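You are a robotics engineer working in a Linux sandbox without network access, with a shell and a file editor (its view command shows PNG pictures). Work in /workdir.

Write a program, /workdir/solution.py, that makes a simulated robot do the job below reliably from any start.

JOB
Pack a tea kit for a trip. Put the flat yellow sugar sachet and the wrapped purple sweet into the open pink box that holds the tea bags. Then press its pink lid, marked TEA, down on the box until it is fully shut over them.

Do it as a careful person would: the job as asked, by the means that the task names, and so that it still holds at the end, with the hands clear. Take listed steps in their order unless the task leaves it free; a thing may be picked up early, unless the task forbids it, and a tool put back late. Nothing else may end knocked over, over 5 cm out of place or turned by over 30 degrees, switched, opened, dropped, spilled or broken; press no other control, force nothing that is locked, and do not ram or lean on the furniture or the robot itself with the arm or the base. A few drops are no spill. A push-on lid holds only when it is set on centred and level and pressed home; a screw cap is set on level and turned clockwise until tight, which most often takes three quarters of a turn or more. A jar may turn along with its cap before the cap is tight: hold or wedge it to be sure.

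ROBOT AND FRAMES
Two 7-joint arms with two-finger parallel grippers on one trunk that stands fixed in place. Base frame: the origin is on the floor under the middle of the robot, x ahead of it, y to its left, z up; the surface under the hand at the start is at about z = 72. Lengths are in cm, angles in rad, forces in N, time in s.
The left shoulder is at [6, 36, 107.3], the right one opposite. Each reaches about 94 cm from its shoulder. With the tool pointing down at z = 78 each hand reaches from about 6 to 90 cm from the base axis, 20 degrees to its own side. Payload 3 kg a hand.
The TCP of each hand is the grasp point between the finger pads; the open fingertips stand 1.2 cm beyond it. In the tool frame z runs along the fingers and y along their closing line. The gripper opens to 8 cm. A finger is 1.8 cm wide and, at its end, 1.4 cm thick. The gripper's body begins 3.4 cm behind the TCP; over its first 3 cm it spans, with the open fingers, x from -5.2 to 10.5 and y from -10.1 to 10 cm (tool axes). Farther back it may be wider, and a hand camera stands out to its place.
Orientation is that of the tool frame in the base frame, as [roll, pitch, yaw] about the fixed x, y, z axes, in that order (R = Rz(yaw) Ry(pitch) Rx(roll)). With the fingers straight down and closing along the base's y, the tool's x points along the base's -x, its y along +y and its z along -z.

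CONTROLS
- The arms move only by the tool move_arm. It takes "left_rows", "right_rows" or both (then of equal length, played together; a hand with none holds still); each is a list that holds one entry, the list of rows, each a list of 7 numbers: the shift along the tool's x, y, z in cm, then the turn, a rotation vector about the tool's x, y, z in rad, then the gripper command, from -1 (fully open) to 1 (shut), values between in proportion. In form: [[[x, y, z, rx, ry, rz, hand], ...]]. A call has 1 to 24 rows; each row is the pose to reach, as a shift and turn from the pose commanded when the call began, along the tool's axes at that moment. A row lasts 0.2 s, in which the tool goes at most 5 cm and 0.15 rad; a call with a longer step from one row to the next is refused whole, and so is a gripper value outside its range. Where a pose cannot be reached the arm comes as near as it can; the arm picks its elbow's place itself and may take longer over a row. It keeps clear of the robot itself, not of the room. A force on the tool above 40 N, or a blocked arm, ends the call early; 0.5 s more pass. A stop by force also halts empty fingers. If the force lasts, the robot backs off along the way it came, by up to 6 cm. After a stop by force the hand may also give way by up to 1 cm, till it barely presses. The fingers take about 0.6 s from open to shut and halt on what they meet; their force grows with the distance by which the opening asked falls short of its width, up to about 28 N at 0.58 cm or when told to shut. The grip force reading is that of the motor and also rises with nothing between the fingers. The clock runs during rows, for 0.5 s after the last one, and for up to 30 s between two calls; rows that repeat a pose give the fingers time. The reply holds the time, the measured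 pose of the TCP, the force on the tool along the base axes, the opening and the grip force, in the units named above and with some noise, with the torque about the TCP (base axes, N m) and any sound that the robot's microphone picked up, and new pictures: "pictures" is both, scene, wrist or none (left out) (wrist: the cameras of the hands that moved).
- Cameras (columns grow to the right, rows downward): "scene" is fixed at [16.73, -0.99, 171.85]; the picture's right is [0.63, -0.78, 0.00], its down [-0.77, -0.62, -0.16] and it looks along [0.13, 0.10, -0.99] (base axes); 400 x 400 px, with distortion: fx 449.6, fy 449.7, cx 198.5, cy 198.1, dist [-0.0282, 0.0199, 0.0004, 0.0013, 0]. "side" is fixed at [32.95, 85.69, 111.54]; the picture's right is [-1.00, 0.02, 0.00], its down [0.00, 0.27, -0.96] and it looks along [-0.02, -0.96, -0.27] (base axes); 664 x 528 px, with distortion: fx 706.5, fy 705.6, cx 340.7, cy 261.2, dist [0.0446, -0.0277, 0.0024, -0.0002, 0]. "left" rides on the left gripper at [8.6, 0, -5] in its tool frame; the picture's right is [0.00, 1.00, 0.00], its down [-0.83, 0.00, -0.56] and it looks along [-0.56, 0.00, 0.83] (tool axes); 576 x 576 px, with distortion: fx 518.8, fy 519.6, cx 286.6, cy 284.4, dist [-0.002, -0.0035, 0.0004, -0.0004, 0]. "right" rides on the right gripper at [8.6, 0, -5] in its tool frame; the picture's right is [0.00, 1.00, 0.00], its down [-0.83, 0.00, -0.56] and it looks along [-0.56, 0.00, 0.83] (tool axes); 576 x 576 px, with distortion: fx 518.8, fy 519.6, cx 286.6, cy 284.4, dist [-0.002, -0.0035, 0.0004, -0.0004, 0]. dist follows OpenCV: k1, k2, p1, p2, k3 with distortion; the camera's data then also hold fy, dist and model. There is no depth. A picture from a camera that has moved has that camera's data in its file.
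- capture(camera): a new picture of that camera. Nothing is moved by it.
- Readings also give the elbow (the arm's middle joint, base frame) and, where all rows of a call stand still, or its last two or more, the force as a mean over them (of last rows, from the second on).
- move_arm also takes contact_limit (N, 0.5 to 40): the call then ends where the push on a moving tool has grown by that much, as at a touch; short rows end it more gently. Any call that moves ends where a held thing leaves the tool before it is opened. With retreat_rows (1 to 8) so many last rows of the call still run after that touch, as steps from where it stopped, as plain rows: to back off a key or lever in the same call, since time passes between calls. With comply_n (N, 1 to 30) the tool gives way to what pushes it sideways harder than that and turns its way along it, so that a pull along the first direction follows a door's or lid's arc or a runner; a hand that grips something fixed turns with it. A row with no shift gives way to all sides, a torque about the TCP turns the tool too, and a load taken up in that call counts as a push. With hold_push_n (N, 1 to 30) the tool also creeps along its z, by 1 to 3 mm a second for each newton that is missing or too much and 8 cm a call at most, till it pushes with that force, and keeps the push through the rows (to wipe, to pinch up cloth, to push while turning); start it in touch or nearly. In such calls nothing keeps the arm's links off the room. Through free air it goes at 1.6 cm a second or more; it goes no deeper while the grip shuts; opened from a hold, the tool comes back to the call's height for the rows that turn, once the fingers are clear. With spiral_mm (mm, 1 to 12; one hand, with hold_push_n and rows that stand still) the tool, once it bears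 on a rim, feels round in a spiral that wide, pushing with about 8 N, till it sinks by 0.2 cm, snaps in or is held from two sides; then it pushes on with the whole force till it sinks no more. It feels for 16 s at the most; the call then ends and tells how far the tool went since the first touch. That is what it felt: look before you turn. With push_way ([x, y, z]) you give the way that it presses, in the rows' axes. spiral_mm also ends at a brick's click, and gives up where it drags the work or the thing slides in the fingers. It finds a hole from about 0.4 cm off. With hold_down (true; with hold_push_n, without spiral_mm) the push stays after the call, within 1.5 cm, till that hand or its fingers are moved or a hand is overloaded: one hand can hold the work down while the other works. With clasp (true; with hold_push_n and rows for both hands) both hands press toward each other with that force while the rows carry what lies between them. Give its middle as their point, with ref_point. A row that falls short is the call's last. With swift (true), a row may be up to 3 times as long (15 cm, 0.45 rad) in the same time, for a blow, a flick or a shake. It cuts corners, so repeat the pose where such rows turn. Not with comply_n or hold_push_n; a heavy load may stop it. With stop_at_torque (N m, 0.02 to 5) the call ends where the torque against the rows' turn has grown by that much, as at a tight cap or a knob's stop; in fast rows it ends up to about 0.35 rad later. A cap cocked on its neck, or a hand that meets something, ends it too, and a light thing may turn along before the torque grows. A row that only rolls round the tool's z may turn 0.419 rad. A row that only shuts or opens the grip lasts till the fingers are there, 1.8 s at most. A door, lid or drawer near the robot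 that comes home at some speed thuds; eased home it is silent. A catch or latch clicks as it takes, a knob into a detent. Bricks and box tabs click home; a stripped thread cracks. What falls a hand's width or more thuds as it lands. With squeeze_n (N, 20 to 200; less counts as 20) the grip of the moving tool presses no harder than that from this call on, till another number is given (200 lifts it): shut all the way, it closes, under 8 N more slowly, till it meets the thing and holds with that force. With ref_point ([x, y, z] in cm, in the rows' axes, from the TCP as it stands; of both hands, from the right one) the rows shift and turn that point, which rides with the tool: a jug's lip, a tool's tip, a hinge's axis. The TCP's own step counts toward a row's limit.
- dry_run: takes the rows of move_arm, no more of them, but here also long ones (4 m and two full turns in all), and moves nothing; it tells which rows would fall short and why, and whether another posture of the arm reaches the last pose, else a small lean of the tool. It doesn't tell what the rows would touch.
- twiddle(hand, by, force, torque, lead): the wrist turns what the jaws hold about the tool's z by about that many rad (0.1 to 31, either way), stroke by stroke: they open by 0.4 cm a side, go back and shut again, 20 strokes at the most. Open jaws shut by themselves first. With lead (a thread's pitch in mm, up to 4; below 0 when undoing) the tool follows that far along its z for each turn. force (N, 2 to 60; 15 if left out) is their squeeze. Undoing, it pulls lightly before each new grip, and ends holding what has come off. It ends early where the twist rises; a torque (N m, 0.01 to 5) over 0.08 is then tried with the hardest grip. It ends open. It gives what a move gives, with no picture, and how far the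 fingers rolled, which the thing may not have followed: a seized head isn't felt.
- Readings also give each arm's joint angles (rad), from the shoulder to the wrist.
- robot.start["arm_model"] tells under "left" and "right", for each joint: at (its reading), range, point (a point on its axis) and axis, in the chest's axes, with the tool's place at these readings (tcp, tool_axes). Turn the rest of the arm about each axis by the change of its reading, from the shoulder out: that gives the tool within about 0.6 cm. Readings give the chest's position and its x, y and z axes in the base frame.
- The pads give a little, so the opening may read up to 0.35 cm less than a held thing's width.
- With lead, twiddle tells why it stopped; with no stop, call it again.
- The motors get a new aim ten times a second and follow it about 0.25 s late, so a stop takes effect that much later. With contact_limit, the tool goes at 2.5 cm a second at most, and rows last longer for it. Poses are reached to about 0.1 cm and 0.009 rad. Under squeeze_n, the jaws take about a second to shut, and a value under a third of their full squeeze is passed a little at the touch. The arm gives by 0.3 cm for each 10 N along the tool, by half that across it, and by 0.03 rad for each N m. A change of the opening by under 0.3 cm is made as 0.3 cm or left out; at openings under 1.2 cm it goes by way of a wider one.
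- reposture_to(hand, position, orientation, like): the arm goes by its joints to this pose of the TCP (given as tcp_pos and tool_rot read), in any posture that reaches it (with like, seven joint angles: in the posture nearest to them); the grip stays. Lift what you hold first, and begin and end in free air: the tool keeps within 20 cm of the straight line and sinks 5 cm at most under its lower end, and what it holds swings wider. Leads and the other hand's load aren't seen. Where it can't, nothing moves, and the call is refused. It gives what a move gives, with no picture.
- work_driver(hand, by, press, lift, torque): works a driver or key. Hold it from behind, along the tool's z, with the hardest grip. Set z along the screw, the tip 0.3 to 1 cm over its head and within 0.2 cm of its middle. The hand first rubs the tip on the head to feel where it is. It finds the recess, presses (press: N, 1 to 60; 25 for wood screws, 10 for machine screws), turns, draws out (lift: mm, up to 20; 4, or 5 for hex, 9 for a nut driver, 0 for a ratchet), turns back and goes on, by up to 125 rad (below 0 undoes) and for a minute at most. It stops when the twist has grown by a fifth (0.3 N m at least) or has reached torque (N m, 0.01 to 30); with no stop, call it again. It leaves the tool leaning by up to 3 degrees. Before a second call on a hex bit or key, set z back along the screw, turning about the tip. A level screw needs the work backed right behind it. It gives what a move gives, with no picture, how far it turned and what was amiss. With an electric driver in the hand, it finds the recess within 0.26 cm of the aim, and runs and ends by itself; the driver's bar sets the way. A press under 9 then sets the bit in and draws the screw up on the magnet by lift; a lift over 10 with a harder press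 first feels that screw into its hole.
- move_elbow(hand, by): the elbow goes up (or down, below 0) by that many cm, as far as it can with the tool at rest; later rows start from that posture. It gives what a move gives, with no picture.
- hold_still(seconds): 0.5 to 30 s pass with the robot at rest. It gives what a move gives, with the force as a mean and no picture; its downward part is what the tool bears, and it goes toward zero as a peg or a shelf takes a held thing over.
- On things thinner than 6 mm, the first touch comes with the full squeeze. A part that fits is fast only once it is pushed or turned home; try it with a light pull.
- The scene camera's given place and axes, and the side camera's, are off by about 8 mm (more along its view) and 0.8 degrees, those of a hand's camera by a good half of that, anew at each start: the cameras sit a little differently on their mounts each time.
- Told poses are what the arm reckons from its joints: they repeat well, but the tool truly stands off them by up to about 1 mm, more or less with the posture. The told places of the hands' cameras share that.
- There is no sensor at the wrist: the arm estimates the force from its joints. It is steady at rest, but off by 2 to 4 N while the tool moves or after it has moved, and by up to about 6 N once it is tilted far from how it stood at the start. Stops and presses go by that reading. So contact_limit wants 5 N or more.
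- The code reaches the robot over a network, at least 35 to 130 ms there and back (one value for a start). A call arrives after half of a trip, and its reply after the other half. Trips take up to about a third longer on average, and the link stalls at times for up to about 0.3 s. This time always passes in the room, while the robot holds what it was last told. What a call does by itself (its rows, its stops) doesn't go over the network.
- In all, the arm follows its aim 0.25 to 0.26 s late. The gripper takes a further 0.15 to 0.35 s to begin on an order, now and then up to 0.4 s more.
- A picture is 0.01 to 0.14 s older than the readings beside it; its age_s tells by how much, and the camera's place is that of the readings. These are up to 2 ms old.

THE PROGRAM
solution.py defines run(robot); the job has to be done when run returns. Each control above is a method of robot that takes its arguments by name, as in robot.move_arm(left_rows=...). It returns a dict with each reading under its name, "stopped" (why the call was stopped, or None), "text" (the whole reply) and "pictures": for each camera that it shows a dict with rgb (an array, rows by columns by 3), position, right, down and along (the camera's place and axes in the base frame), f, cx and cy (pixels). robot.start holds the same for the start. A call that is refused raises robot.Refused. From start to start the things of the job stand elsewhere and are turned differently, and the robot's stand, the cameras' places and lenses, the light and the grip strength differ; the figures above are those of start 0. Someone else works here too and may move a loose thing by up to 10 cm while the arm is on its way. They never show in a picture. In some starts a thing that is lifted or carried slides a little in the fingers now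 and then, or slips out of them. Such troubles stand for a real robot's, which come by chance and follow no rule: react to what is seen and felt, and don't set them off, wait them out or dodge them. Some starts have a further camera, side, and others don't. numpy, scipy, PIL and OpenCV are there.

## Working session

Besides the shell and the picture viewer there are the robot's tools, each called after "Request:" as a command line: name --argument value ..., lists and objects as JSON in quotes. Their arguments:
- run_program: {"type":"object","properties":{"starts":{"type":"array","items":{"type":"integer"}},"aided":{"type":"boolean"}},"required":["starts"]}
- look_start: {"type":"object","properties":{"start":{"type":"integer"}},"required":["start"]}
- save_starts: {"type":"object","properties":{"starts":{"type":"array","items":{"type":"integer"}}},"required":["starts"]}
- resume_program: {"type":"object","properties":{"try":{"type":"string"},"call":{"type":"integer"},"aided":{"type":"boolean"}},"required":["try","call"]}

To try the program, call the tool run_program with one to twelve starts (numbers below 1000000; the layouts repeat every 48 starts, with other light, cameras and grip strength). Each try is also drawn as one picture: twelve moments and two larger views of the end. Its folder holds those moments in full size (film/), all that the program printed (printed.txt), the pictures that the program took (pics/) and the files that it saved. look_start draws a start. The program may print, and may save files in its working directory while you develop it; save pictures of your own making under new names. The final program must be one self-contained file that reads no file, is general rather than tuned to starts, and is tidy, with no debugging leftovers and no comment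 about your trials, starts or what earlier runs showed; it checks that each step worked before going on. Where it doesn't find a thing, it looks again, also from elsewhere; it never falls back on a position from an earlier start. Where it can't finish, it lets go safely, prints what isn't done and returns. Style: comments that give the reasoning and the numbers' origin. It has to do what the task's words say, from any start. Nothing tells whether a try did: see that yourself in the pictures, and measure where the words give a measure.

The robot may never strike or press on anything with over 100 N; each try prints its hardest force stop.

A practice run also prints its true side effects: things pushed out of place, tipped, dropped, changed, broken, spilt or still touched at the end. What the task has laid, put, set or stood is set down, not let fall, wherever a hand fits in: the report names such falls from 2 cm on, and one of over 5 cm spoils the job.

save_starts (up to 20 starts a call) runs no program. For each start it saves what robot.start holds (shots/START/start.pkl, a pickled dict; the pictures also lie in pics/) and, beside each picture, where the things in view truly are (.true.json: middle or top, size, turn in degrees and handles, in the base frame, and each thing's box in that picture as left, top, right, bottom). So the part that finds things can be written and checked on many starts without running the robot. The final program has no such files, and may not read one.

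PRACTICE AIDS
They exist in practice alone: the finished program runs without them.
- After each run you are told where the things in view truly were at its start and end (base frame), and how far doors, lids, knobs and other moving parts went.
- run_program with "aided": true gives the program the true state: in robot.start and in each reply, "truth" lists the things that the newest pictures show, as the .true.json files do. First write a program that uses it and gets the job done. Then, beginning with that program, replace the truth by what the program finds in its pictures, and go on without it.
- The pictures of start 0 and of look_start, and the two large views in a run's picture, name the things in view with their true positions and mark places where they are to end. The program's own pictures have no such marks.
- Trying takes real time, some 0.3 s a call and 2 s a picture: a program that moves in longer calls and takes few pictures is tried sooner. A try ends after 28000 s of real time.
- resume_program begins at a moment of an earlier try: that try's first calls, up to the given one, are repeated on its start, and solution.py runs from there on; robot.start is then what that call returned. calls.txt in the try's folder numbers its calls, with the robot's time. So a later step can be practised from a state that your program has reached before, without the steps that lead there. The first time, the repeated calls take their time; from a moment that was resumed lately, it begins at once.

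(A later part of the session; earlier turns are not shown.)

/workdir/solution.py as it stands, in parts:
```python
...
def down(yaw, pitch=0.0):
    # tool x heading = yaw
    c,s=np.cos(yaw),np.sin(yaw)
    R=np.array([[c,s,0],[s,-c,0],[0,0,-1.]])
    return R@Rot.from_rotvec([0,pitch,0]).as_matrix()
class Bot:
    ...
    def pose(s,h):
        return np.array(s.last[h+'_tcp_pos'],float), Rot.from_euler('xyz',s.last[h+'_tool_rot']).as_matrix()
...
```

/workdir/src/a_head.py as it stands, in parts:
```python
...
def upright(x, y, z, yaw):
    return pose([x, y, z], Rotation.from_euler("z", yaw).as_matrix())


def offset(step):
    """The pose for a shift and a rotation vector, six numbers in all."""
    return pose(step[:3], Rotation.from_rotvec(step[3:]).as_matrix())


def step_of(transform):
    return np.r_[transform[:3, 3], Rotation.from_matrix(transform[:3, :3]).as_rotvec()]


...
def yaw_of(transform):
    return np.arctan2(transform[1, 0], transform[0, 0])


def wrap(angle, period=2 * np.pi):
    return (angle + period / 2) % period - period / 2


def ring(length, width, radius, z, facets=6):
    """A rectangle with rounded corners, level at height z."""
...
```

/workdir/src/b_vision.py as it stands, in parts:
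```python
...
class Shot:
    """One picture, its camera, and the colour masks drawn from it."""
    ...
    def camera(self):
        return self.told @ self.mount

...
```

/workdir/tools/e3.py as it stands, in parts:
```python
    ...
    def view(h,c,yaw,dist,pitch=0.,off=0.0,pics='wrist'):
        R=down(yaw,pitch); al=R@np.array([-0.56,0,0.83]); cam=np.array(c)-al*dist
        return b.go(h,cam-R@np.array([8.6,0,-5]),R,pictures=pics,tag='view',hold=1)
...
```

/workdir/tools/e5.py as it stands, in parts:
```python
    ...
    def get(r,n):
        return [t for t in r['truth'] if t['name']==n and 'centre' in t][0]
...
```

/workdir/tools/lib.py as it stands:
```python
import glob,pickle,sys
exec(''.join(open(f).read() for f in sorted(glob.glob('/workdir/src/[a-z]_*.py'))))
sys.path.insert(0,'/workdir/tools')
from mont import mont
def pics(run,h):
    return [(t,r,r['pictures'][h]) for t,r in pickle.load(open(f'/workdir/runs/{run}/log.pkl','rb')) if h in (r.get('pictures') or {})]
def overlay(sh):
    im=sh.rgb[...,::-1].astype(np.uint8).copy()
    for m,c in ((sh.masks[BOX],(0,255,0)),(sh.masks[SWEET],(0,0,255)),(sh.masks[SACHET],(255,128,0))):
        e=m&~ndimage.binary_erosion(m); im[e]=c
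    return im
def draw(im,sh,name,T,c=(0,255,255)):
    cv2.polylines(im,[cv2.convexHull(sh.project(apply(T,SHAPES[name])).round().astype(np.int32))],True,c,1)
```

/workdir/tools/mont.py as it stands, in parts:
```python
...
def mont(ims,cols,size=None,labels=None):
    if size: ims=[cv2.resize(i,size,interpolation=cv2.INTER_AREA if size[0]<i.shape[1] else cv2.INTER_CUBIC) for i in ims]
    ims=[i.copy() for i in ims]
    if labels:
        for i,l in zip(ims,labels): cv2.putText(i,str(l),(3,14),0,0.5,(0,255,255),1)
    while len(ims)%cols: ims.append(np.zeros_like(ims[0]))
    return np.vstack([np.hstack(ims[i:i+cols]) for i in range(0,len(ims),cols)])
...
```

```bash
cd /workdir; cat solution.py; cat tools/summ2.py; python3 tools/summ2.py | head -40; cat tools/summ.py; cat tools/mont.py
```

```text
import numpy as np, cv2, pickle
from scipy.spatial.transform import Rotation as Rot
def down(yaw, pitch=0.0):
    # tool x heading = yaw
    c,s=np.cos(yaw),np.sin(yaw)
    R=np.array([[c,s,0],[s,-c,0],[0,0,-1.]])
    return R@Rot.from_rotvec([0,pitch,0]).as_matrix()
class Bot:
    def __init__(s,robot):
        s.r=robot; s.last=robot.start; s.g={'left':-1.,'right':-1.}; s.log=[]
    def pose(s,h):
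        return np.array(s.last[h+'_tcp_pos'],float), Rot.from_euler('xyz',s.last[h+'_tool_rot']).as_matrix()
    def note(s,r,tag=''):
        s.last=r; s.log.append((tag,r))
        return r
    def go(s,h,p=None,R=None,w=None,step=4.0,hold=0,tag='',**kw):
        if w is not None: s.g[h]=1-w/4.
        while True:
            p0,R0=s.pose(h)
            pp=p0 if p is None else np.array(p,float); RR=R0 if R is None else R
            d=R0.T@(pp-p0); rv=Rot.from_matrix(R0.T@RR).as_rotvec()
            n=max(1,int(np.ceil(max(np.linalg.norm(d)/step,np.linalg.norm(rv)/0.14))))
            m=min(n,24-hold)
            rows=[[*map(float,d*k/n),*map(float,rv*k/n),s.g[h]] for k in range(1,m+1)]
            rows+= [rows[-1]]*hold
            k2=dict(kw)
            if m<n: k2.pop('pictures',None)
            r=s.note(s.r.move_arm(**{h+'_rows':[rows]},**k2),tag)
            p1,R1=s.pose(h)
            if m==n or r['stopped']:
                print(tag,h,'t',r['time'],'pos',p1,'err',np.round(p1-pp,2),'rot',np.round(Rot.from_matrix(R1@RR.T).as_rotvec(),3),'F',r[h+'_ft_force'],'w',r[h+'_grip_width'],r[h+'_gripper_force'],'j',r[h+'_joint angles'],r['stopped'] or '',[l for l in r['text'].split('\n') if 'sound' in l.lower() or 'hear' in l.lower()] or '')
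                return r
    def save(s): pickle.dump(s.log,open('log.pkl','wb'))
def things(r):
    T={}
    tr=r['truth']
    if isinstance(tr,dict): tr=tr.get('things',tr)
    for t in tr:
        if 'centre' in t: T.setdefault(t['name'],t)
    return T
def axis(t):
    if 'corners' in t:
        c=np.array(t['corners']);e=[np.linalg.norm(c[i]-c[(i+1)%4]) for i in range(2)]
        i=int(np.argmax(e)); v=c[i]-c[i+1]+c[(i+3)%4]-c[(i+2)%4]
        return np.arctan2(v[1],v[0])
    return np.radians(t['yaw'])
def near(a,b): return b+((a-b+np.pi/2)%np.pi-np.pi/2)
def run(robot):
    b=Bot(robot); b.g['right']=1-2.1/4; b.g['left']=1
    def get(r,n):
        return [t for t in r['truth'] if t['name']==n and 'centre' in t][0]
    def show(r,*names):
        for t in r['truth']:
            if t['name'] in names and 'centre' in t: print('   ',t['name'],t['centre'],t.get('yaw'),t.get('tilt'),t.get('foot_top_z'))
    B,L,S,W='pink tea box','pink tea box lid','yellow sugar sachet','wrapped sweet'
    try:
        h='left'; y=near(np.radians(-22),np.pi); u=np.array([np.cos(y),np.sin(y)]); v=np.array([-u[1],u[0]])
        bc=np.array([50.3,2.3])
        for du,dv,dy in ((0.15,0,0),(-0.15,0,0),(0,0.15,0),(0,-0.15,0),(0,0,0.04),(0.3,0,0),(-0.3,0,0),(0,0.3,0),(0,-0.3,0),(0.45,0,0)):
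            print('TRY',du,dv,dy)
            c=bc+[-0.08,0.12]+du*u+dv*v
            b.go(h,[*c,78.7],down(y+dy),tag='x'); b.go(h,[*c,78.7],down(y+dy),tag='x')
            r=b.go(h,[*c,77.5],down(y+dy),tag='dn',step=0.2,contact_limit=6,pictures='wrist'); show(r,L,B); print('   ',r['left_wrist_torque'])
            bc=np.array(get(r,B)['centre'][:2])
            p,_=b.pose(h); b.go(h,p+[0,0,1.2],tag='x')
    finally: b.save()
from summ import *
for s in sorted(map(int,os.listdir('/workdir/shots'))):
    d=pickle.load(open(f'/workdir/shots/{s}/start.pkl','rb'))
    T={t['name']:t for t in truth(s)}
    f=lambda n: (f"{T[n]['centre'][0]:5.1f},{T[n]['centre'][1]:5.1f} {T[n].get('yaw',0):5.0f}" if n in T else '        none     ')
    print(f"{s:2d}",'S' if 'side' in d['pictures'] else '-','sach',f('yellow sugar sachet'),'| sweet',f('wrapped sweet'),'| box',f('pink tea box'),'| lid',f('pink tea box lid'),'| sug',f('pink sugar box'))
 0 S sach  40.0,-10.0     0 | sweet  53.4,-12.4   -89 | box  26.7,  1.6  -101 | lid  39.0, 29.0   -90 | sug  61.5, -5.0    28
 1 S sach  35.0,-10.0     0 | sweet  26.5,-18.7   171 | box  33.6, 14.6   -49 | lid  34.0, 29.0   -90 | sug  56.5, -5.0    28
 2 S sach  40.0,-10.0     0 | sweet  35.4,-21.9   -34 | box  41.4,  9.0   -66 | lid  39.0, 29.0   -90 | sug  61.5, -5.0    28
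 3 S sach  45.0,-15.0     0 | sweet  30.5,  1.4   -33 | box  42.0, 12.4    91 | lid  44.0, 24.0   -90 | sug  66.5,-10.0    28
 4 S sach  45.0,-15.0     0 | sweet  34.0,  0.6  -119 | box  49.5,  3.5     8 | lid  44.0, 24.0   -90 | sug  66.5,-10.0    28
 5 S sach  45.0,-15.0     0 | sweet  31.0,  7.2  -134 | box  40.7,  4.2   -12 | lid  44.0, 24.0   -90 | sug  66.5,-10.0    28
 6 S sach  40.0,-10.0     0 | sweet  25.8,-10.2    31 | box  27.6, 16.5  -110 | lid  39.0, 29.0   -90 | sug  61.5, -5.0    28
 7 S sach  45.0,-15.0     0 | sweet  30.2, -5.9  -163 | box  41.8, 11.7     5 | lid  44.0, 24.0   -90 | sug  66.5,-10.0    28
 8 S sach  40.0,-20.0     0 | sweet  53.3,-18.6    99 | box  28.2, 19.8   142 | lid  39.0, 19.0   -90 | sug  61.5,-15.0    28
 9 S sach  45.0,-10.0     0 | sweet  40.7, 20.5   -79 | box  37.2,  3.6   175 | lid  44.0, 29.0   -90 | sug  66.5, -5.0    28
10 S sach  40.0,-10.0     0 | sweet  53.2,  9.8    24 | box  27.3, 21.0  -162 | lid  39.0, 29.0   -90 | sug  61.5, -5.0    28
11 S sach  45.0,-10.0     0 | sweet  40.8, 17.7   -24 | box  50.3,  2.3   -22 | lid  44.0, 29.0   -90 | sug  66.5, -5.0    28
12 S sach  40.0,-15.0     0 | sweet  31.9,-24.8   -29 | box  47.8, -5.7   155 | lid         none      | sug  61.5,-10.0    28
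13 S sach  55.0,-15.0     0 | sweet  54.2,-27.3    98 | box  60.5, -3.4   -10 | lid  54.0, 24.0   -90 | sug  76.5,-10.0    28
14 S sach  40.0,-10.0     0 | sweet  34.5,  2.7    61 | box  27.9, 12.9  -109 | lid  39.0, 29.0   -90 | sug  61.5, -5.0    28
15 S sach  55.0,-15.0     0 | sweet  47.1,-23.1   -52 | box  43.1, 24.6   -42 | lid  54.0, 24.0   -90 | sug  76.5,-10.0    28
16 S sach  55.0,-15.0     0 | sweet  56.3, 10.3  -152 | box  43.0, 12.5   -24 | lid  54.0, 24.0   -90 | sug         none     
17 S sach  40.0,-10.0     0 | sweet  29.8, 12.6   -76 | box  28.9, -0.9  -128 | lid  39.0, 29.0   -90 | sug  61.5, -5.0    28
18 S sach  40.0, -5.0     0 | sweet  50.9, 14.7   138 | box  32.9, 13.6  -169 | lid  39.0, 34.0   -90 | sug  61.5,  0.0    28
19 S sach  45.0,-15.0     0 | sweet  34.6, -1.0   -71 | box  34.9, 10.1   -37 | lid  44.0, 24.0   -90 | sug  66.5,-10.0    28
20 S sach  35.0, -5.0     0 | sweet  43.6, -5.9   -57 | box  23.8, 21.3   -69 | lid  34.0, 34.0   -90 | sug  56.5,  0.0    28
21 S sach  45.0,-10.0     0 | sweet  37.8,-22.5   -45 | box  33.5,  2.0    91 | lid  44.0, 29.0   -90 | sug  66.5, -5.0    28
22 S sach  40.0,-15.0     0 | sweet  30.0,  0.2   -64 | box  31.8,  9.2    30 | lid  39.0, 24.0   -90 | sug  61.5,-10.0    28
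23 S sach  45.0,-15.0     0 | sweet  29.8,-20.2   147 | box  35.0,  5.4  -146 | lid  44.0, 24.0   -90 | sug  66.5,-10.0    28
24 S sach  40.0,-15.0     0 | sweet  50.6,-16.7    57 | box  30.7,  5.0   122 | lid  39.0, 24.0   -90 | sug  61.5,-10.0    28
25 S sach  35.0,-10.0     0 | sweet  22.8, 19.0   -98 | box  36.0, 16.1   102 | lid  34.0, 29.0   -90 | sug  56.5, -5.0    28
26 S sach  45.0,-10.0     0 | sweet  49.1,-19.9    72 | box  50.5, 11.7   -70 | lid  44.0, 29.0   -90 | sug  66.5, -5.0    28
27 S sach  45.0, -5.0     0 | sweet  39.2,-13.4  -125 | box  34.9, 11.2   174 | lid  44.0, 34.0   -90 | sug  66.5,  0.0    28
28 S sach  45.0,-10.0     0 | sweet  46.7, 12.7   -38 | box  32.2, 21.4   -10 | lid  44.0, 29.0   -90 | sug  66.5, -5.0    28
29 S sach  45.0,-10.0     0 | sweet  44.8,-18.2   167 | box  51.0,  6.0   -68 | lid  44.0, 29.0   -90 | sug  66.5, -5.0    28
30 S sach  35.0,-15.0     0 | sweet  27.3,-12.3   -94 | box  38.5,  5.5   -70 | lid  34.0, 24.0   -90 | sug  56.5,-10.0    28
31 S sach  35.0,-15.0     0 | sweet  28.1,-22.5   137 | box  35.5, 10.2  -132 | lid  34.0, 24.0   -90 | sug  56.5,-10.0    28
import json,glob,pickle,sys,os
import numpy as np
def truth(s):
    T={}
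    for f in sorted(glob.glob(f'/workdir/shots/{s}/pics/*.true.json')):
        for t in json.load(open(f))['things']:
            if 'centre' in t:
                T[(t['name'],tuple(t['centre']))]=t
    return list(T.values())
if __name__=='__main__':
  for s in sorted(map(int,os.listdir('/workdir/shots'))):
    d=pickle.load(open(f'/workdir/shots/{s}/start.pkl','rb'))
    print('==',s,list(d['pictures']),d['left_tcp_pos'],d['right_tcp_pos'],d['chest position'], d['pictures']['scene']['position'], d['pictures']['scene']['along'], d['pictures']['scene']['rgb'].shape,d['pictures']['scene']['f'])
    o=[]
    for t in truth(s):
        n=t['name']
        if n in('yellow sugar sachet','wrapped sweet','pink tea box','pink tea box lid','tea bag','pink sugar box'):
            if 'corners' in t:
                c=np.array(t['corners']);e=[np.linalg.norm(c[i]-c[(i+1)%4]) for i in range(2)]
                i=int(np.argmax(e)); v=c[i]-c[i+1]
                print('   ',n,t['centre'],np.round(e,1),round(np.degrees(np.arctan2(v[1],v[0]))),t['top_z'])
            else: print('   ',n,t['centre'],t['size'],t['yaw'],t['tilt'],t['foot_top_z'])
        else:o.append(f"{n}{t['centre'][:2]}")
    print('    others:',', '.join(o))
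import sys,cv2,numpy as np
def mont(ims,cols,size=None,labels=None):
    if size: ims=[cv2.resize(i,size,interpolation=cv2.INTER_AREA if size[0]<i.shape[1] else cv2.INTER_CUBIC) for i in ims]
    ims=[i.copy() for i in ims]
    if labels:
        for i,l in zip(ims,labels): cv2.putText(i,str(l),(3,14),0,0.5,(0,255,255),1)
    while len(ims)%cols: ims.append(np.zeros_like(ims[0]))
    return np.vstack([np.hstack(ims[i:i+cols]) for i in range(0,len(ims),cols)])
if __name__=='__main__':
    out,cols,w=sys.argv[1],int(sys.argv[2]),int(sys.argv[3]); fs=sys.argv[4:]
    ims=[cv2.imread(f) for f in fs]
    cv2.imwrite(out,mont(ims,cols,(w,int(w*ims[0].shape[0]/ims[0].shape[1])),[f[-26:] for f in fs]))
```

```bash
cd /workdir; python3 - <<'E'
import pickle
for run in ['004_start11','005_start11','006_start11']:
    d=pickle.load(open(f'runs/{run}/log.pkl','rb'))
    print(run)
    for i,(t,r) in enumerate(d):
        print(i,t,r['time'],r['left_tcp_pos'],r['right_tcp_pos'],list((r.get('pictures') or {}).keys()),r['stopped'])
print(d[-1][1]['text'])
print(d[-1][1].keys())
E
```

```text
004_start11
0  1.2 [44.96, 38.02, 100.06] [68.42, -12.44, 105.66] [] None
1 view 3.6 [45.0, 38.0, 100.06] [54.18, 2.38, 84.5] ['right'] None
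2 view 6.3 [45.0, 37.99, 100.04] [50.72, 3.41, 85.26] ['right'] None
3 view 10.3 [45.0, 37.99, 100.04] [51.16, 1.3, 85.18] ['right'] None
4 pre 13.3 [44.98, 37.96, 100.06] [44.92, -10.02, 85.99] [] None
5 grasp h 15.3 [44.98, 37.99, 100.05] [45.03, -9.98, 73.36] [] None
6 close 21.5 [44.99, 37.99, 100.04] [45.02, -9.98, 73.35] ['right'] None
7 close 23.3 [44.99, 37.99, 100.04] [45.02, -9.98, 73.35] ['right'] None
8 lift 24.7 [44.98, 37.97, 100.05] [44.99, -9.98, 81.96] ['right'] None
9 over 26.1 [44.97, 37.99, 100.05] [50.25, 2.34, 82.0] ['right'] None
10 over 27.0 [44.99, 37.98, 100.05] [50.34, 2.32, 78.35] ['right'] None
11 in 28.2 [44.99, 37.99, 100.05] [50.34, 2.28, 77.15] ['right'] None
12 in 29.3 [45.0, 37.99, 100.04] [50.27, 2.26, 76.23] ['right'] None
13 open 30.9 [44.99, 37.99, 100.04] [50.27, 2.26, 76.23] ['right'] None
14 up 31.9 [45.01, 38.0, 100.04] [50.27, 2.34, 83.9] ['right'] None
15 view 33.6 [44.99, 37.99, 100.04] [54.3, 2.81, 82.56] ['right'] None
005_start11
0  36.6 [45.01, 38.01, 100.06] [47.94, -19.91, 100.07] [] None
1 pre 38.8 [40.74, 17.68, 85.93] [47.94, -19.92, 100.07] [] None
2 pre 39.8 [40.83, 17.75, 78.02] [47.92, -19.88, 100.08] ['left'] None
3 grasp h 41.1 [40.89, 17.7, 73.33] [47.94, -19.89, 100.07] ['left'] None
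4 close 43.7 [40.86, 17.71, 73.34] [47.95, -19.89, 100.06] ['left'] None
5 lift 45.0 [40.83, 17.73, 81.91] [47.98, -19.88, 100.05] ['left'] None
6 over 48.0 [49.38, 3.7, 82.12] [47.94, -19.89, 100.07] [] None
7 in 50.8 [49.39, 3.69, 76.77] [47.95, -19.89, 100.06] ['left'] None
8 open 52.6 [49.38, 3.71, 76.76] [47.95, -19.89, 100.06] ['left'] None
9 up 53.6 [49.45, 3.76, 84.03] [47.97, -19.9, 100.05] ['left'] None
10 view 55.3 [51.6, 5.52, 83.69] [47.96, -19.87, 100.06] ['left'] None
11 pre 57.3 [43.95, 28.91, 86.08] [47.97, -19.89, 100.05] ['left'] None
12 pre 58.3 [43.91, 29.04, 80.03] [47.92, -19.88, 100.07] ['left'] None
13 pre 59.4 [44.01, 28.98, 74.93] [47.93, -19.89, 100.06] ['left'] None
14 grasp h 60.6 [44.03, 28.98, 73.51] [47.95, -19.88, 100.06] ['left'] None
15 close 62.9 [44.03, 28.98, 73.51] [47.95, -19.88, 100.06] ['left'] None
16 lift 64.2 [43.98, 29.14, 83.94] [47.98, -19.88, 100.04] ['left'] None
17 over 67.6 [50.22, 2.28, 84.09] [47.94, -19.87, 100.06] ['left'] None
18 over 68.7 [50.32, 2.26, 78.6] [47.93, -19.88, 100.07] ['left'] None
006_start11
0 dn78.3 69.9 [50.23, 2.37, 78.3] [47.94, -19.89, 100.04] [] None
1 dn78.0 71.1 [50.2, 2.49, 77.99] [47.94, -19.9, 100.04] [] None
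2 dn77.8 72.4 [50.21, 2.37, 77.78] [47.94, -19.89, 100.04] [] None
3 dn77.6 73.6 [50.23, 2.39, 77.65] [47.94, -19.89, 100.04] ['left'] None
4 dn77.4 74.8 [50.26, 2.42, 77.53] [47.94, -19.89, 100.04] [] None
5 dn77.2 76.0 [50.27, 2.4, 77.51] [47.93, -19.89, 100.04] ['left'] None
6 dn77.0 77.3 [50.29, 2.37, 77.37] [47.91, -19.89, 100.06] [] None
7 dn76.8 78.5 [50.31, 2.36, 77.18] [47.9, -19.89, 100.06] ['left'] None
8 open 81.0 [50.31, 2.37, 77.21] [47.94, -19.89, 100.04] [] None
9 up 82.2 [50.01, 2.56, 82.8] [47.92, -19.87, 100.04] ['left'] None
time: 82.2
left_tcp_pos: [50.01, 2.56, 82.8]
left_tool_rot: [-3.136, -0.007, 2.756]
left_ft_force: [1.3, 0.3, 0.4]
left_wrist_torque: [-0.15, 0.08, -0.05]
left_grip_width: 7.99
left_gripper_force: 0.1
left_joint angles: [0.295, 0.447, 0.337, 2.197, -0.267, 0.541, 0.447]
left_elbow: [25.01, 27.42, 132.39]
right_tcp_pos: [47.92, -19.87, 100.04]
right_tool_rot: [-3.14, -0.002, 3.142]
right_ft_force: [0.9, 0.1, 0.6]
right_wrist_torque: [-0.08, 0.2, -0.04]
right_grip_width: 2.07
right_gripper_force: 0.1
right_joint angles: [0.283, -0.199, 0.084, 2.489, 0.019, 0.852, 0.353]
right_elbow: [7.61, -34.81, 139.9]
left joints allow a turn about the tool's z of: [4.538, -2.443]
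chest position: [-0.04, -0.02, 107.29]
chest axes: [[1.0, 0.0, 0.0002], [0.0, 1.0, 0.0], [-0.0002, 0.0, 1.0]]
dict_keys(['stopped', 'text', 'time', 'left_tcp_pos', 'left_tool_rot', 'left_ft_force', 'left_wrist_torque', 'left_grip_width', 'left_gripper_force', 'left_joint angles', 'left_elbow', 'right_tcp_pos', 'right_tool_rot', 'right_ft_force', 'right_wrist_torque', 'right_grip_width', 'right_gripper_force', 'right_joint angles', 'right_elbow', "left joints allow a turn about the tool's z of", 'chest position', 'chest axes', 'truth', 'pictures'])
```

```bash
cd /workdir; python3 - <<'E'
import sys; sys.path.insert(0,'tools')
from lib import *
V=pics('004_start11','right'); W=pics('005_start11','left'); X=pics('006_start11','left')
ims=[p['rgb'][...,::-1] for t,r,p in V]; labs=[f"{t} {r['right_tcp_pos'][2]}" for t,r,p in V]
cv2.imwrite('tmp/a.png',mont(ims,4,(400,400),labs))
ims=[p['rgb'][...,::-1] for t,r,p in W+X]; labs=[f"{t} {r['left_tcp_pos'][2]}" for t,r,p in W+X]
cv2.imwrite('tmp/b.png',mont(ims,5,(360,360),labs))
E
```

```text
(no output)
```

View /workdir/tmp/a.png

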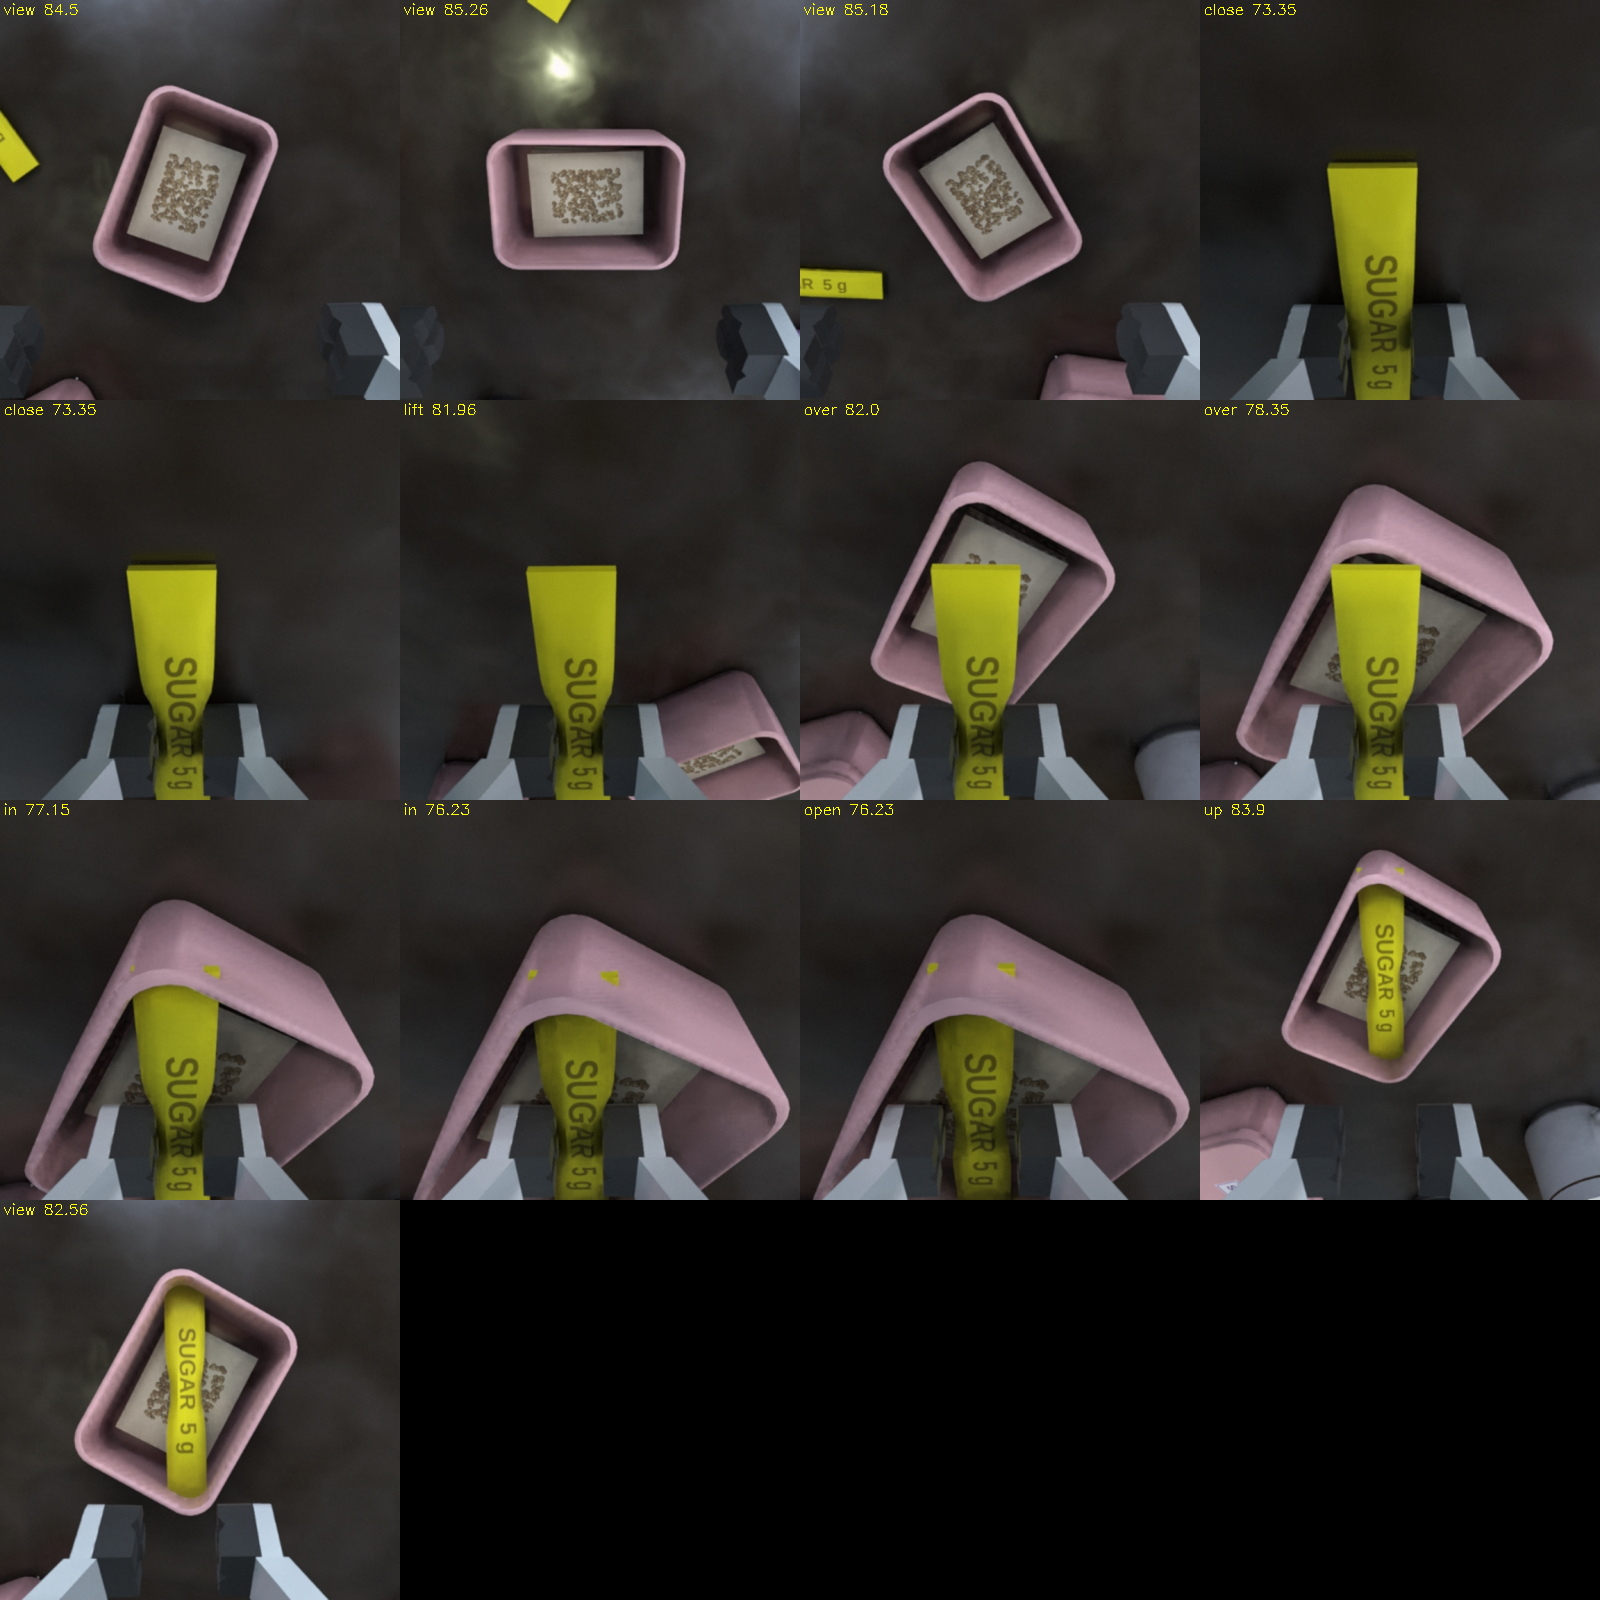

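View /workdir/tmp/b.png

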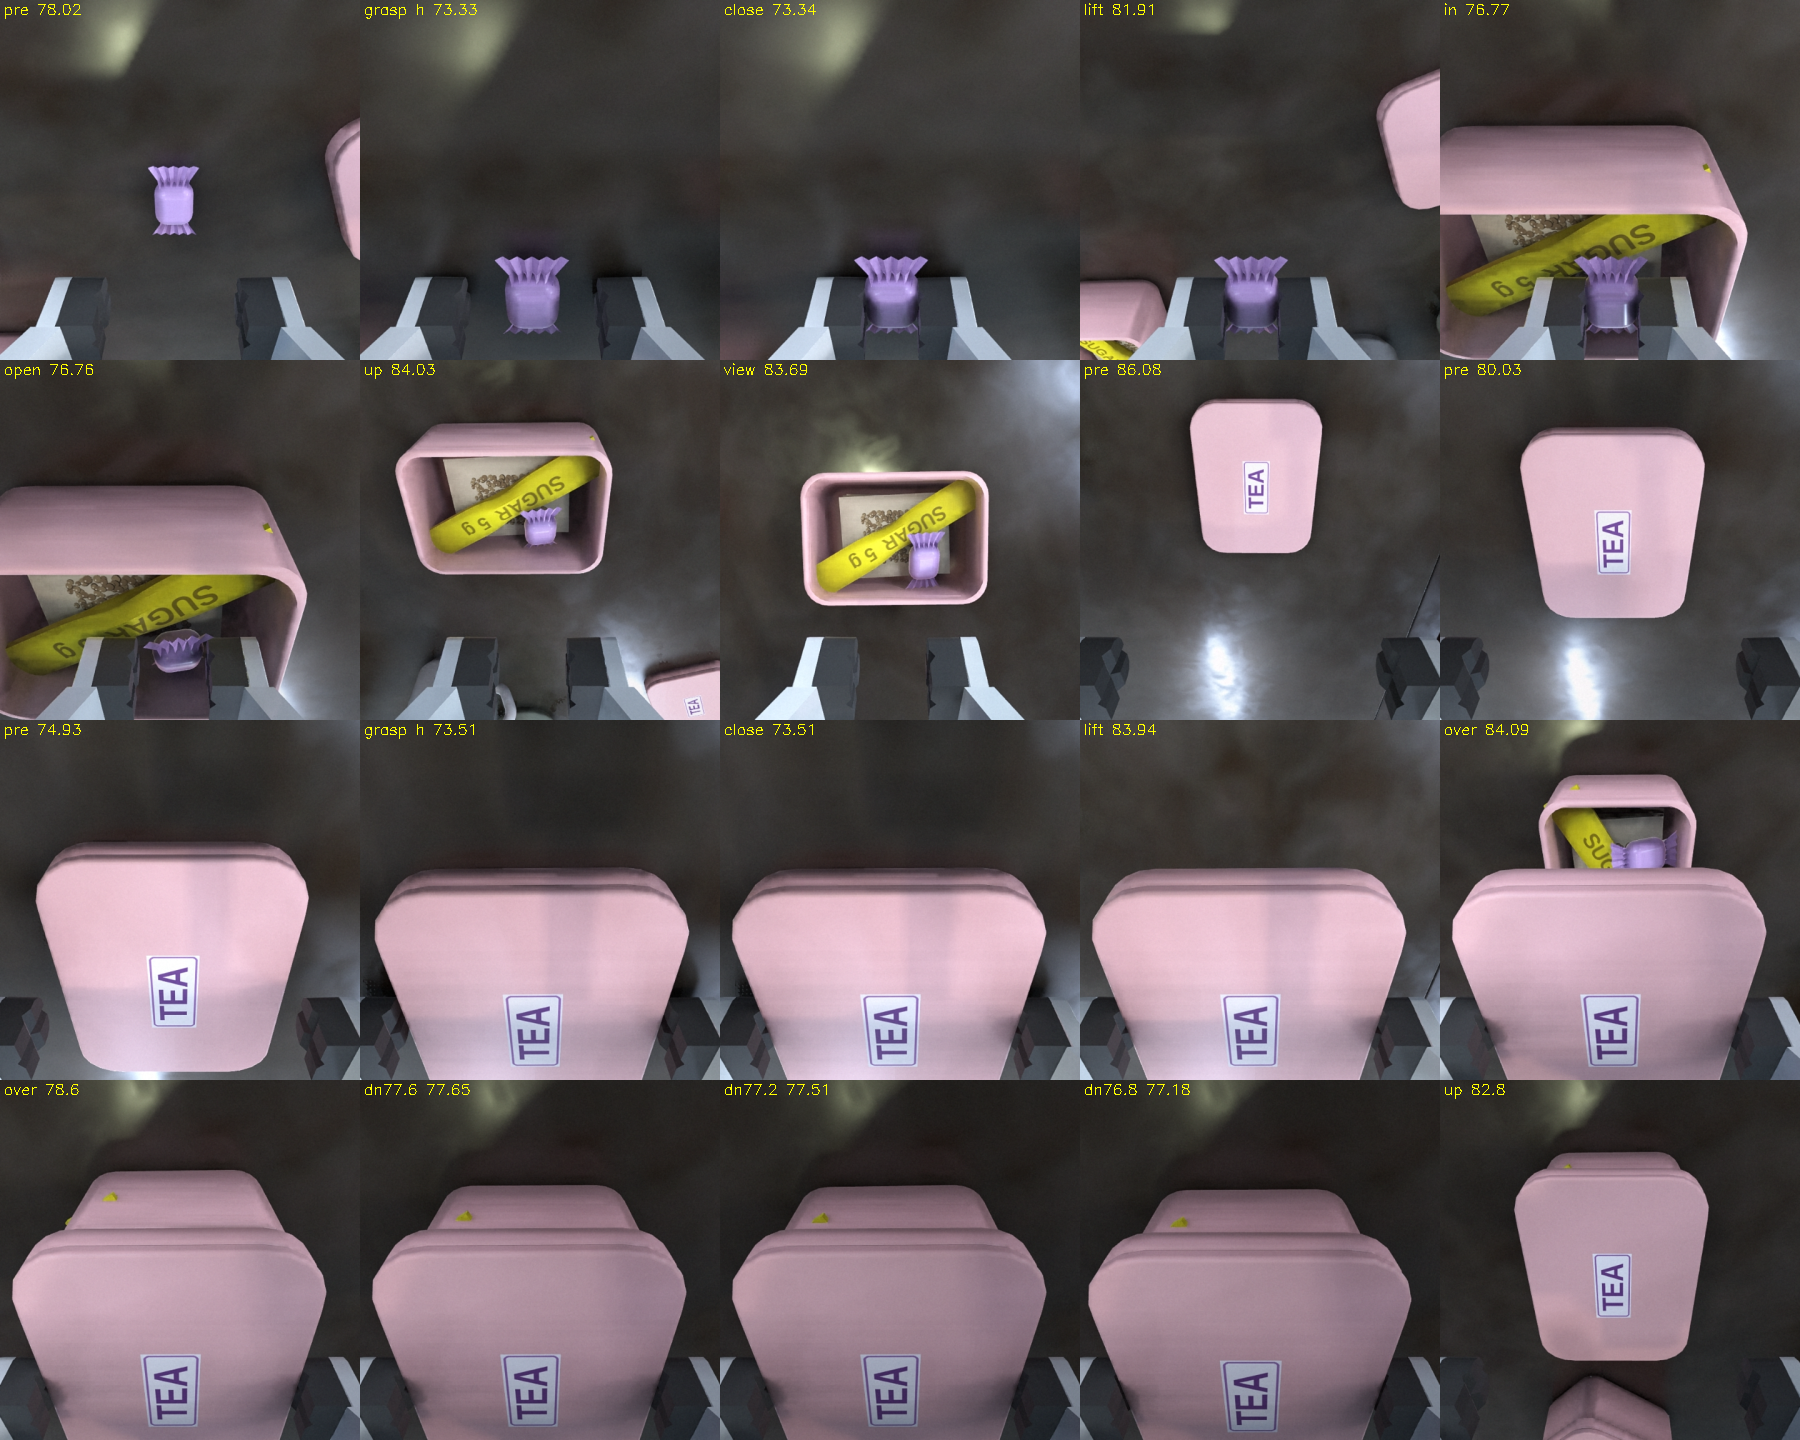

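```bash
cd /workdir; cat > src/c_arm.py <<'E'
# ---------------------------------------------------------------------- arms

FINGERS_DOWN = np.diag([1.0, -1.0, -1.0, 1.0])      # turns an upright frame into the tool's
FINGERTIP = 1.2                 # beyond the TCP
WIDE_OPEN = 8.0
CRUISE = TABLE + 14.0           # an empty hand passes 5 cm over the cups
# The TCP's level distance from the shoulder, fingers down: the elbow meets its
# stop at 29 and the arm is stretched out at 79.
NEAREST, FARTHEST = 31.0, 77.0
TOUCH = 6.0                     # the force reading is off by up to 4 N in motion


class Setback(Exception):
    """A step did not work out; the job looks again and repeats it."""


class Arm:
    """One arm. Its poses are upright frames at the TCP, with x toward the hand camera."""

    def __init__(self, robot, side):
        self.robot, self.side, self.reply = robot, side, robot.start
        self.sign = 1.0 if side == "left" else -1.0
        self.shoulder = np.array([6.0, 36.0 * self.sign])
        self.opening = WIDE_OPEN
        self.mount = None           # the hand camera's error, once calibrated

    def reading(self, name):
        return np.asarray(self.reply[f"{self.side}_{name}"], float)

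    @property
    def at(self):
        turn = Rotation.from_euler("xyz", self.reading("tool_rot"))
        return pose(self.reading("tcp_pos"), turn.as_matrix()) @ FINGERS_DOWN

    def polar(self, where):
        """Distance and heading from the shoulder, height, and the wrist's twist.

        The twist counts from the middle of the last joint's range of +-2.87.
        """
        away = where[:2, 3] - self.shoulder
        heading = np.arctan2(away[1], away[0])
        twist = wrap(yaw_of(where) - np.pi - heading + self.sign * np.pi / 4)
        return np.array([np.linalg.norm(away), heading, where[2, 3], twist])

    def from_polar(self, distance, heading, z, twist):
        x, y = self.shoulder + distance * np.array([np.cos(heading), np.sin(heading)])
        return upright(x, y, z, twist + np.pi + heading - self.sign * np.pi / 4)

    def room(self, where):
        """How far a place lies inside the ring that this arm works well in."""
        distance = self.polar(where)[0]
        return min(distance - NEAREST, FARTHEST - distance)

    def easier_way(self, where):
        """All the things look the same after half a turn: pick the way that twists the wrist less."""
        return where if abs(self.polar(where)[3]) <= np.pi / 2 else where @ upright(0, 0, 0, np.pi)

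    def follow(self, path, **options):
        """Pass through these poses, one a row. Returns why the robot stopped early, or None."""
        grip = float(np.clip(1 - 2 * self.opening / WIDE_OPEN, -1, 1))
        for first in range(0, len(path), 24):
            to_tool = np.linalg.inv(self.at @ FINGERS_DOWN)
            rows = [[*map(float, step_of(to_tool @ where @ FINGERS_DOWN)), grip]
                    for where in path[first:first + 24]]
            self.reply = self.robot.move_arm(**{f"{self.side}_rows": [rows]}, **options)
            if self.reply["stopped"]:
                return self.reply["stopped"]
        return None

    def line(self, goal, step=3.0):
        start = self.at
        change = step_of(np.linalg.inv(start) @ goal)
        count = int(max(np.linalg.norm(change[:3]) / step, np.linalg.norm(change[3:]) / 0.12)) + 1
        return [start @ offset(change * (k + 1) / count) for k in range(count)]

    def move(self, goal, step=3.0, **options):
        stopped = self.follow(self.line(goal, step), **options)
        if stopped:
            raise Setback(f"the {self.side} arm was stopped: {stopped}")

    def rise_to(self, z, step=3.0):
        goal = self.at
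        goal[2, 3] = z
        self.move(goal, step)

    def travel(self, goal, height=CRUISE):
        """Up, across and down. The way across swings round the shoulder, so it stays in the ring."""
        if self.at[2, 3] < height - 0.5:
            self.rise_to(height)
        start, end = self.polar(self.at), self.polar(goal)
        end[2] = max(end[2], height)
        change = end - start
        length = np.linalg.norm([change[0], change[1] * max(start[0], end[0]), change[2]])
        count = int(max(length / 4.0, abs(change[1] + change[3]) / 0.12)) + 1
        stopped = self.follow([self.from_polar(*(start + change * (k + 1) / count)) for k in range(count)])
        if stopped:
            raise Setback(f"the {self.side} arm was stopped: {stopped}")
        if abs(step_of(np.linalg.inv(self.at) @ goal) / [1, 1, 1, 0.1, 0.1, 0.1]).max() > 0.3:
            self.move(goal)

    def park(self):
        """Out to the arm's own side and high: clear of the other arm and of the scene camera's view."""
        goal = self.from_polar(42.0, 0.6 * self.sign, TABLE + 30.0, self.sign * np.pi / 4)
        if np.linalg.norm(goal[:3, 3] - self.at[:3, 3]) > 1.0:
            self.travel(goal, goal[2, 3])

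    def grip(self, opening, **options):
        self.opening = opening
        self.move(self.at, **options)
        return float(self.reading("grip_width"))

    def look(self):
        """A picture from the hand camera. The row at rest keeps it from being older than the pose."""
        self.move(self.at, pictures="wrist")
        return Shot(self.reply["pictures"][self.side], self.mount)


E
cat > tools/devtail.py <<'E'


# ---- development logging (never part of the final file)
import pickle as _pk, time as _tm, traceback as _tb
class _Log:
    def __init__(s, robot):
        s._r = robot; s.start = robot.start; s.Refused = robot.Refused; s.log = [('start', {}, robot.start)]
    def __getattr__(s, n):
        f = getattr(s._r, n)
        def call(**k):
            r = f(**k)
            st = [x.name for x in _tb.extract_stack()[:-1] if 'solution' in x.filename or x.filename.startswith('<')]
            s.log.append(('/'.join(st[2:]), {a: b for a, b in k.items()}, r))
            return r
        return call
_run = run
def run(robot):
    g = _Log(robot)
    try:
        _run(g)
    finally:
        _pk.dump(g.log, open('log.pkl', 'wb'))
E
cat > tools/build.sh <<'E'
#!/bin/bash
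# usage: build.sh [final | extra.py ...]
cd /workdir
cat src/[a-z]_*.py > solution.py
if [ "$1" != final ]; then cat "$@" tools/devtail.py >> solution.py; fi
python3 -m py_compile solution.py && wc -l solution.py
E
chmod +x tools/build.sh
cat > tools/x1.py <<'E'

def run(robot):
    L,R=Arm(robot,'left'),Arm(robot,'right')
    L.park(); R.park()
    robot.capture(camera='scene')
    T={t['name']:t for t in robot.start['truth'] if 'centre' in t}
    b=T['pink tea box']['centre']; l=T['pink tea box lid']['centre']
    a=L
    g=a.easier_way(upright(b[0],b[1],86,0.3)); a.travel(g)
    rng=np.random.default_rng(0)
    def raw(d,n=1,**k):
        p0=a.at
        rows=[[*map(float,np.array(d)*(i+1)/n),-1.0] for i in range(n)]
        a.reply=robot.move_arm(left_rows=[rows],**k)
        got=step_of(np.linalg.inv(p0@FINGERS_DOWN)@a.at@FINGERS_DOWN)
        print(np.round(d,3),'->',np.round(got-d,3),a.reply['time'],a.reading('ft_force'))
    for i in range(5): raw(np.zeros(6))
    for i in range(14): raw(np.r_[rng.normal(0,0.08,2),0,0,0,rng.normal(0,0.005)])
    print('descents')
    for i in range(5):
        raw([0,0,1,0,0,0],5,contact_limit=6); raw(np.zeros(6)); raw([0,0,-1,0,0,0],1)
    print('slow')
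    for i in range(8): raw([0,0,0.15,0,0,0],1,contact_limit=6)
    # calibration views and lid views
    for c in (b,l):
        for dx,dy,z,tw in ((0,0,88,0),(3,3,86,1.4),(3,-3,86,-1.4),(0,0,82,0.5),(4,0,94,-0.5),(1,0,80.5,-1.0)):
            p=a.polar(upright(c[0],c[1],z,0)); p[3]=tw
            a.travel(a.from_polar(*p)@upright(dx,dy,0,0),82); a.look()
    a.park()
E
tools/build.sh tools/x1.py
```

```text
492 solution.py
```

Request:
run_program --starts '[4]' --aided true

```text
start 4: the program ran to its end; ended at 114 s after 77 calls; force stops 0; side effects: none; picture: runs/008_start4/film.png
truly, at the start (base frame, cm): yellow sugar sachet middle [45.0, -15.0, 72.3]; pink tea box top [49.5, 3.5, 72.3], turned 8.0 degrees; wrapped sweet middle [34.0, 0.6, 72.5], turned -119.0 degrees; pink tea box middle [49.5, 3.5, 74.3], turned 8.0 degrees; pink sugar box lid middle [66.5, -10.0, 76.5], turned 28.0 degrees; sponge middle [62.0, -33.0, 73.6]; gold-banded cup middle [59.2, 22.8, 75.5], turned 165.0 degrees; pink sugar box middle [66.5, -10.0, 74.3], turned 28.0 degrees; water bottle middle [75.0, -36.0, 82.6], turned -90.0 degrees; gold-banded cup middle [61.6, 12.6, 75.5], turned 175.0 degrees; pink tea box lid middle [44.0, 24.0, 72.5], turned -90.0 degrees; tea bag middle [49.5, 3.5, 74.4]; tea bag middle [49.5, 3.5, 73.6]; tea bag middle [49.5, 3.5, 72.8]; kettle base contact middle [86.5, -13.0, 74.6], slid to -0.0 (shut 0.0, open 0.4); small paper scrap middle [75.4, 37.7, 72.1], its own corners [[74.9, 38.8, 72.1], [74.9, 36.6, 72.1], [75.9, 36.6, 72.1], [75.9, 38.8, 72.0]], 100% lying open
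truly, at the end (base frame, cm): yellow sugar sachet middle [45.0, -15.0, 72.3]; pink tea box top [49.5, 3.5, 72.3], turned 8.0 degrees; wrapped sweet middle [34.0, 0.6, 72.5], turned -119.0 degrees; pink tea box middle [49.5, 3.5, 74.3], turned 8.0 degrees; teaspoon middle [65.0, -51.0, 72.7], turned 3.0 degrees; teaspoon middle [64.0, -46.0, 72.7], turned -1.0 degrees; sponge middle [62.0, -33.0, 73.6]
truly, parts that move: kettle base contact slides from 0 (shut) to 4 (open) mm: -0 at the start, -0 to -0 on the way, -0 at the end
  0.    -0.001] -> [ 0.021  0.04   0.03  -0.    -0.     0.001] 28.1 [-0.1  1.8 -0.4]
[0.043 0.017 0.    0.    0.    0.002] -> [-0.034 -0.014 -0.01  -0.    -0.    -0.002] 29.0 [-0.1  1.9 -0.2]
[-0.052 -0.01   0.     0.     0.     0.004] -> [ 0.055  0.001 -0.    -0.    -0.    -0.004] 29.8 [-0.1  2.  -0.3]
[ 0.119 -0.101  0.     0.     0.     0.008] -> [-0.064 -0.008 -0.02  -0.    -0.     0.001] 30.7 [-0.9  0.9 -0.5]
descents
[0 0 1 0 0 0] -> [ 0.035 -0.022 -0.02   0.001  0.     0.   ] 32.3 [-0.5  0.8  0.2]
[0. 0. 0. 0. 0. 0.] -> [-0.01  -0.003  0.01  -0.    -0.     0.   ] 33.2 [-0.7  0.7  0.1]
[ 0  0 -1  0  0  0] -> [-0.002 -0.021 -0.02  -0.001 -0.    -0.   ] 34.0 [-0.2  0.4  1.6]
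[0 0 1 0 0 0] -> [0.024 0.017 0.01  0.001 0.    0.   ] 35.9 [-0.4 -0.6  2.4]
[0. 0. 0. 0. 0. 0.] -> [ 0.     0.     0.    -0.001 -0.    -0.   ] 36.7 [-0.3 -0.5  2.2]
[ 0  0 -1  0  0  0] -> [-0.02   0.005  0.05  -0.    -0.     0.002] 37.5 [1.  0.7 1.4]
[0 0 1 0 0 0] -> [ 0.019 -0.037 -0.08   0.001  0.    -0.002] 39.1 [0.  0.8 2.5]
[0. 0. 0. 0. 0. 0.] -> [ 0.    -0.     0.    -0.001 -0.    -0.   ] 40.0 [0.3 0.9 2.5]
[ 0  0 -1  0  0  0] -> [-0.01  0.04  0.04 -0.    0.    0.  ] 40.9 [-0.1  1.2  0.2]
[0 0 1 0 0 0] -> [0.008 0.001 0.02  0.001 0.    0.   ] 42.5 [0.3 0.7 1.1]
[0. 0. 0. 0. 0. 0.] -> [ 0.     0.    -0.01  -0.001 -0.    -0.   ] 43.3 [0.3 0.6 1.1]
[ 0  0 -1  0  0  0] -> [-0.011  0.008  0.03  -0.     0.     0.   ] 44.2 [ 0.1  0.3 -0.1]
[0 0 1 0 0 0] -> [-0.014  0.005 -0.05   0.001  0.     0.   ] 45.9 [-0.1  0.4  1.7]
[0. 0. 0. 0. 0. 0.] -> [-0.003  0.01  -0.01  -0.001 -0.    -0.   ] 46.7 [0.1 0.4 1.6]
[ 0  0 -1  0  0  0] -> [-0.017 -0.004  0.01  -0.     0.     0.   ] 47.5 [ 0.9 -0.2  0.6]
slow
[0.   0.   0.15 0.   0.   0.  ] -> [-0.007 -0.013 -0.    -0.     0.     0.   ] 48.4 [0.3 0.  1.3]
[0.   0.   0.15 0.   0.   0.  ] -> [ 0.067  0.02   0.    -0.     0.     0.   ] 49.2 [-0.6  1.   2.5]
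[0.   0.   0.15 0.   0.   0.  ] -> [-0.016  0.016 -0.01  -0.     0.     0.   ] 50.0 [1.5 0.6 2.6]
[0.   0.   0.15 0.   0.   0.  ] -> [-0.01  -0.003  0.03   0.001  0.     0.   ] 50.9 [0.7 0.2 2.3]
[0.   0.   0.15 0.   0.   0.  ] -> [-0.011 -0.035 -0.02  -0.    -0.     0.   ] 51.8 [-0.3 -0.3  2.4]
[0.   0.   0.15 0.   0.   0.  ] -> [ 0.013  0.025  0.    -0.    -0.     0.   ] 52.6 [-0.7  0.5  2. ]
[0.   0.   0.15 0.   0.   0.  ] -> [-0.003  0.009 -0.01  -0.    -0.     0.   ] 53.5 [-1.8 -0.2  2.4]
[0.   0.   0.15 0.   0.   0.  ] -> [ 0.003 -0.01  -0.    -0.    -0.     0.   ] 54.3 [-1.4 -0.1  2. ]
```

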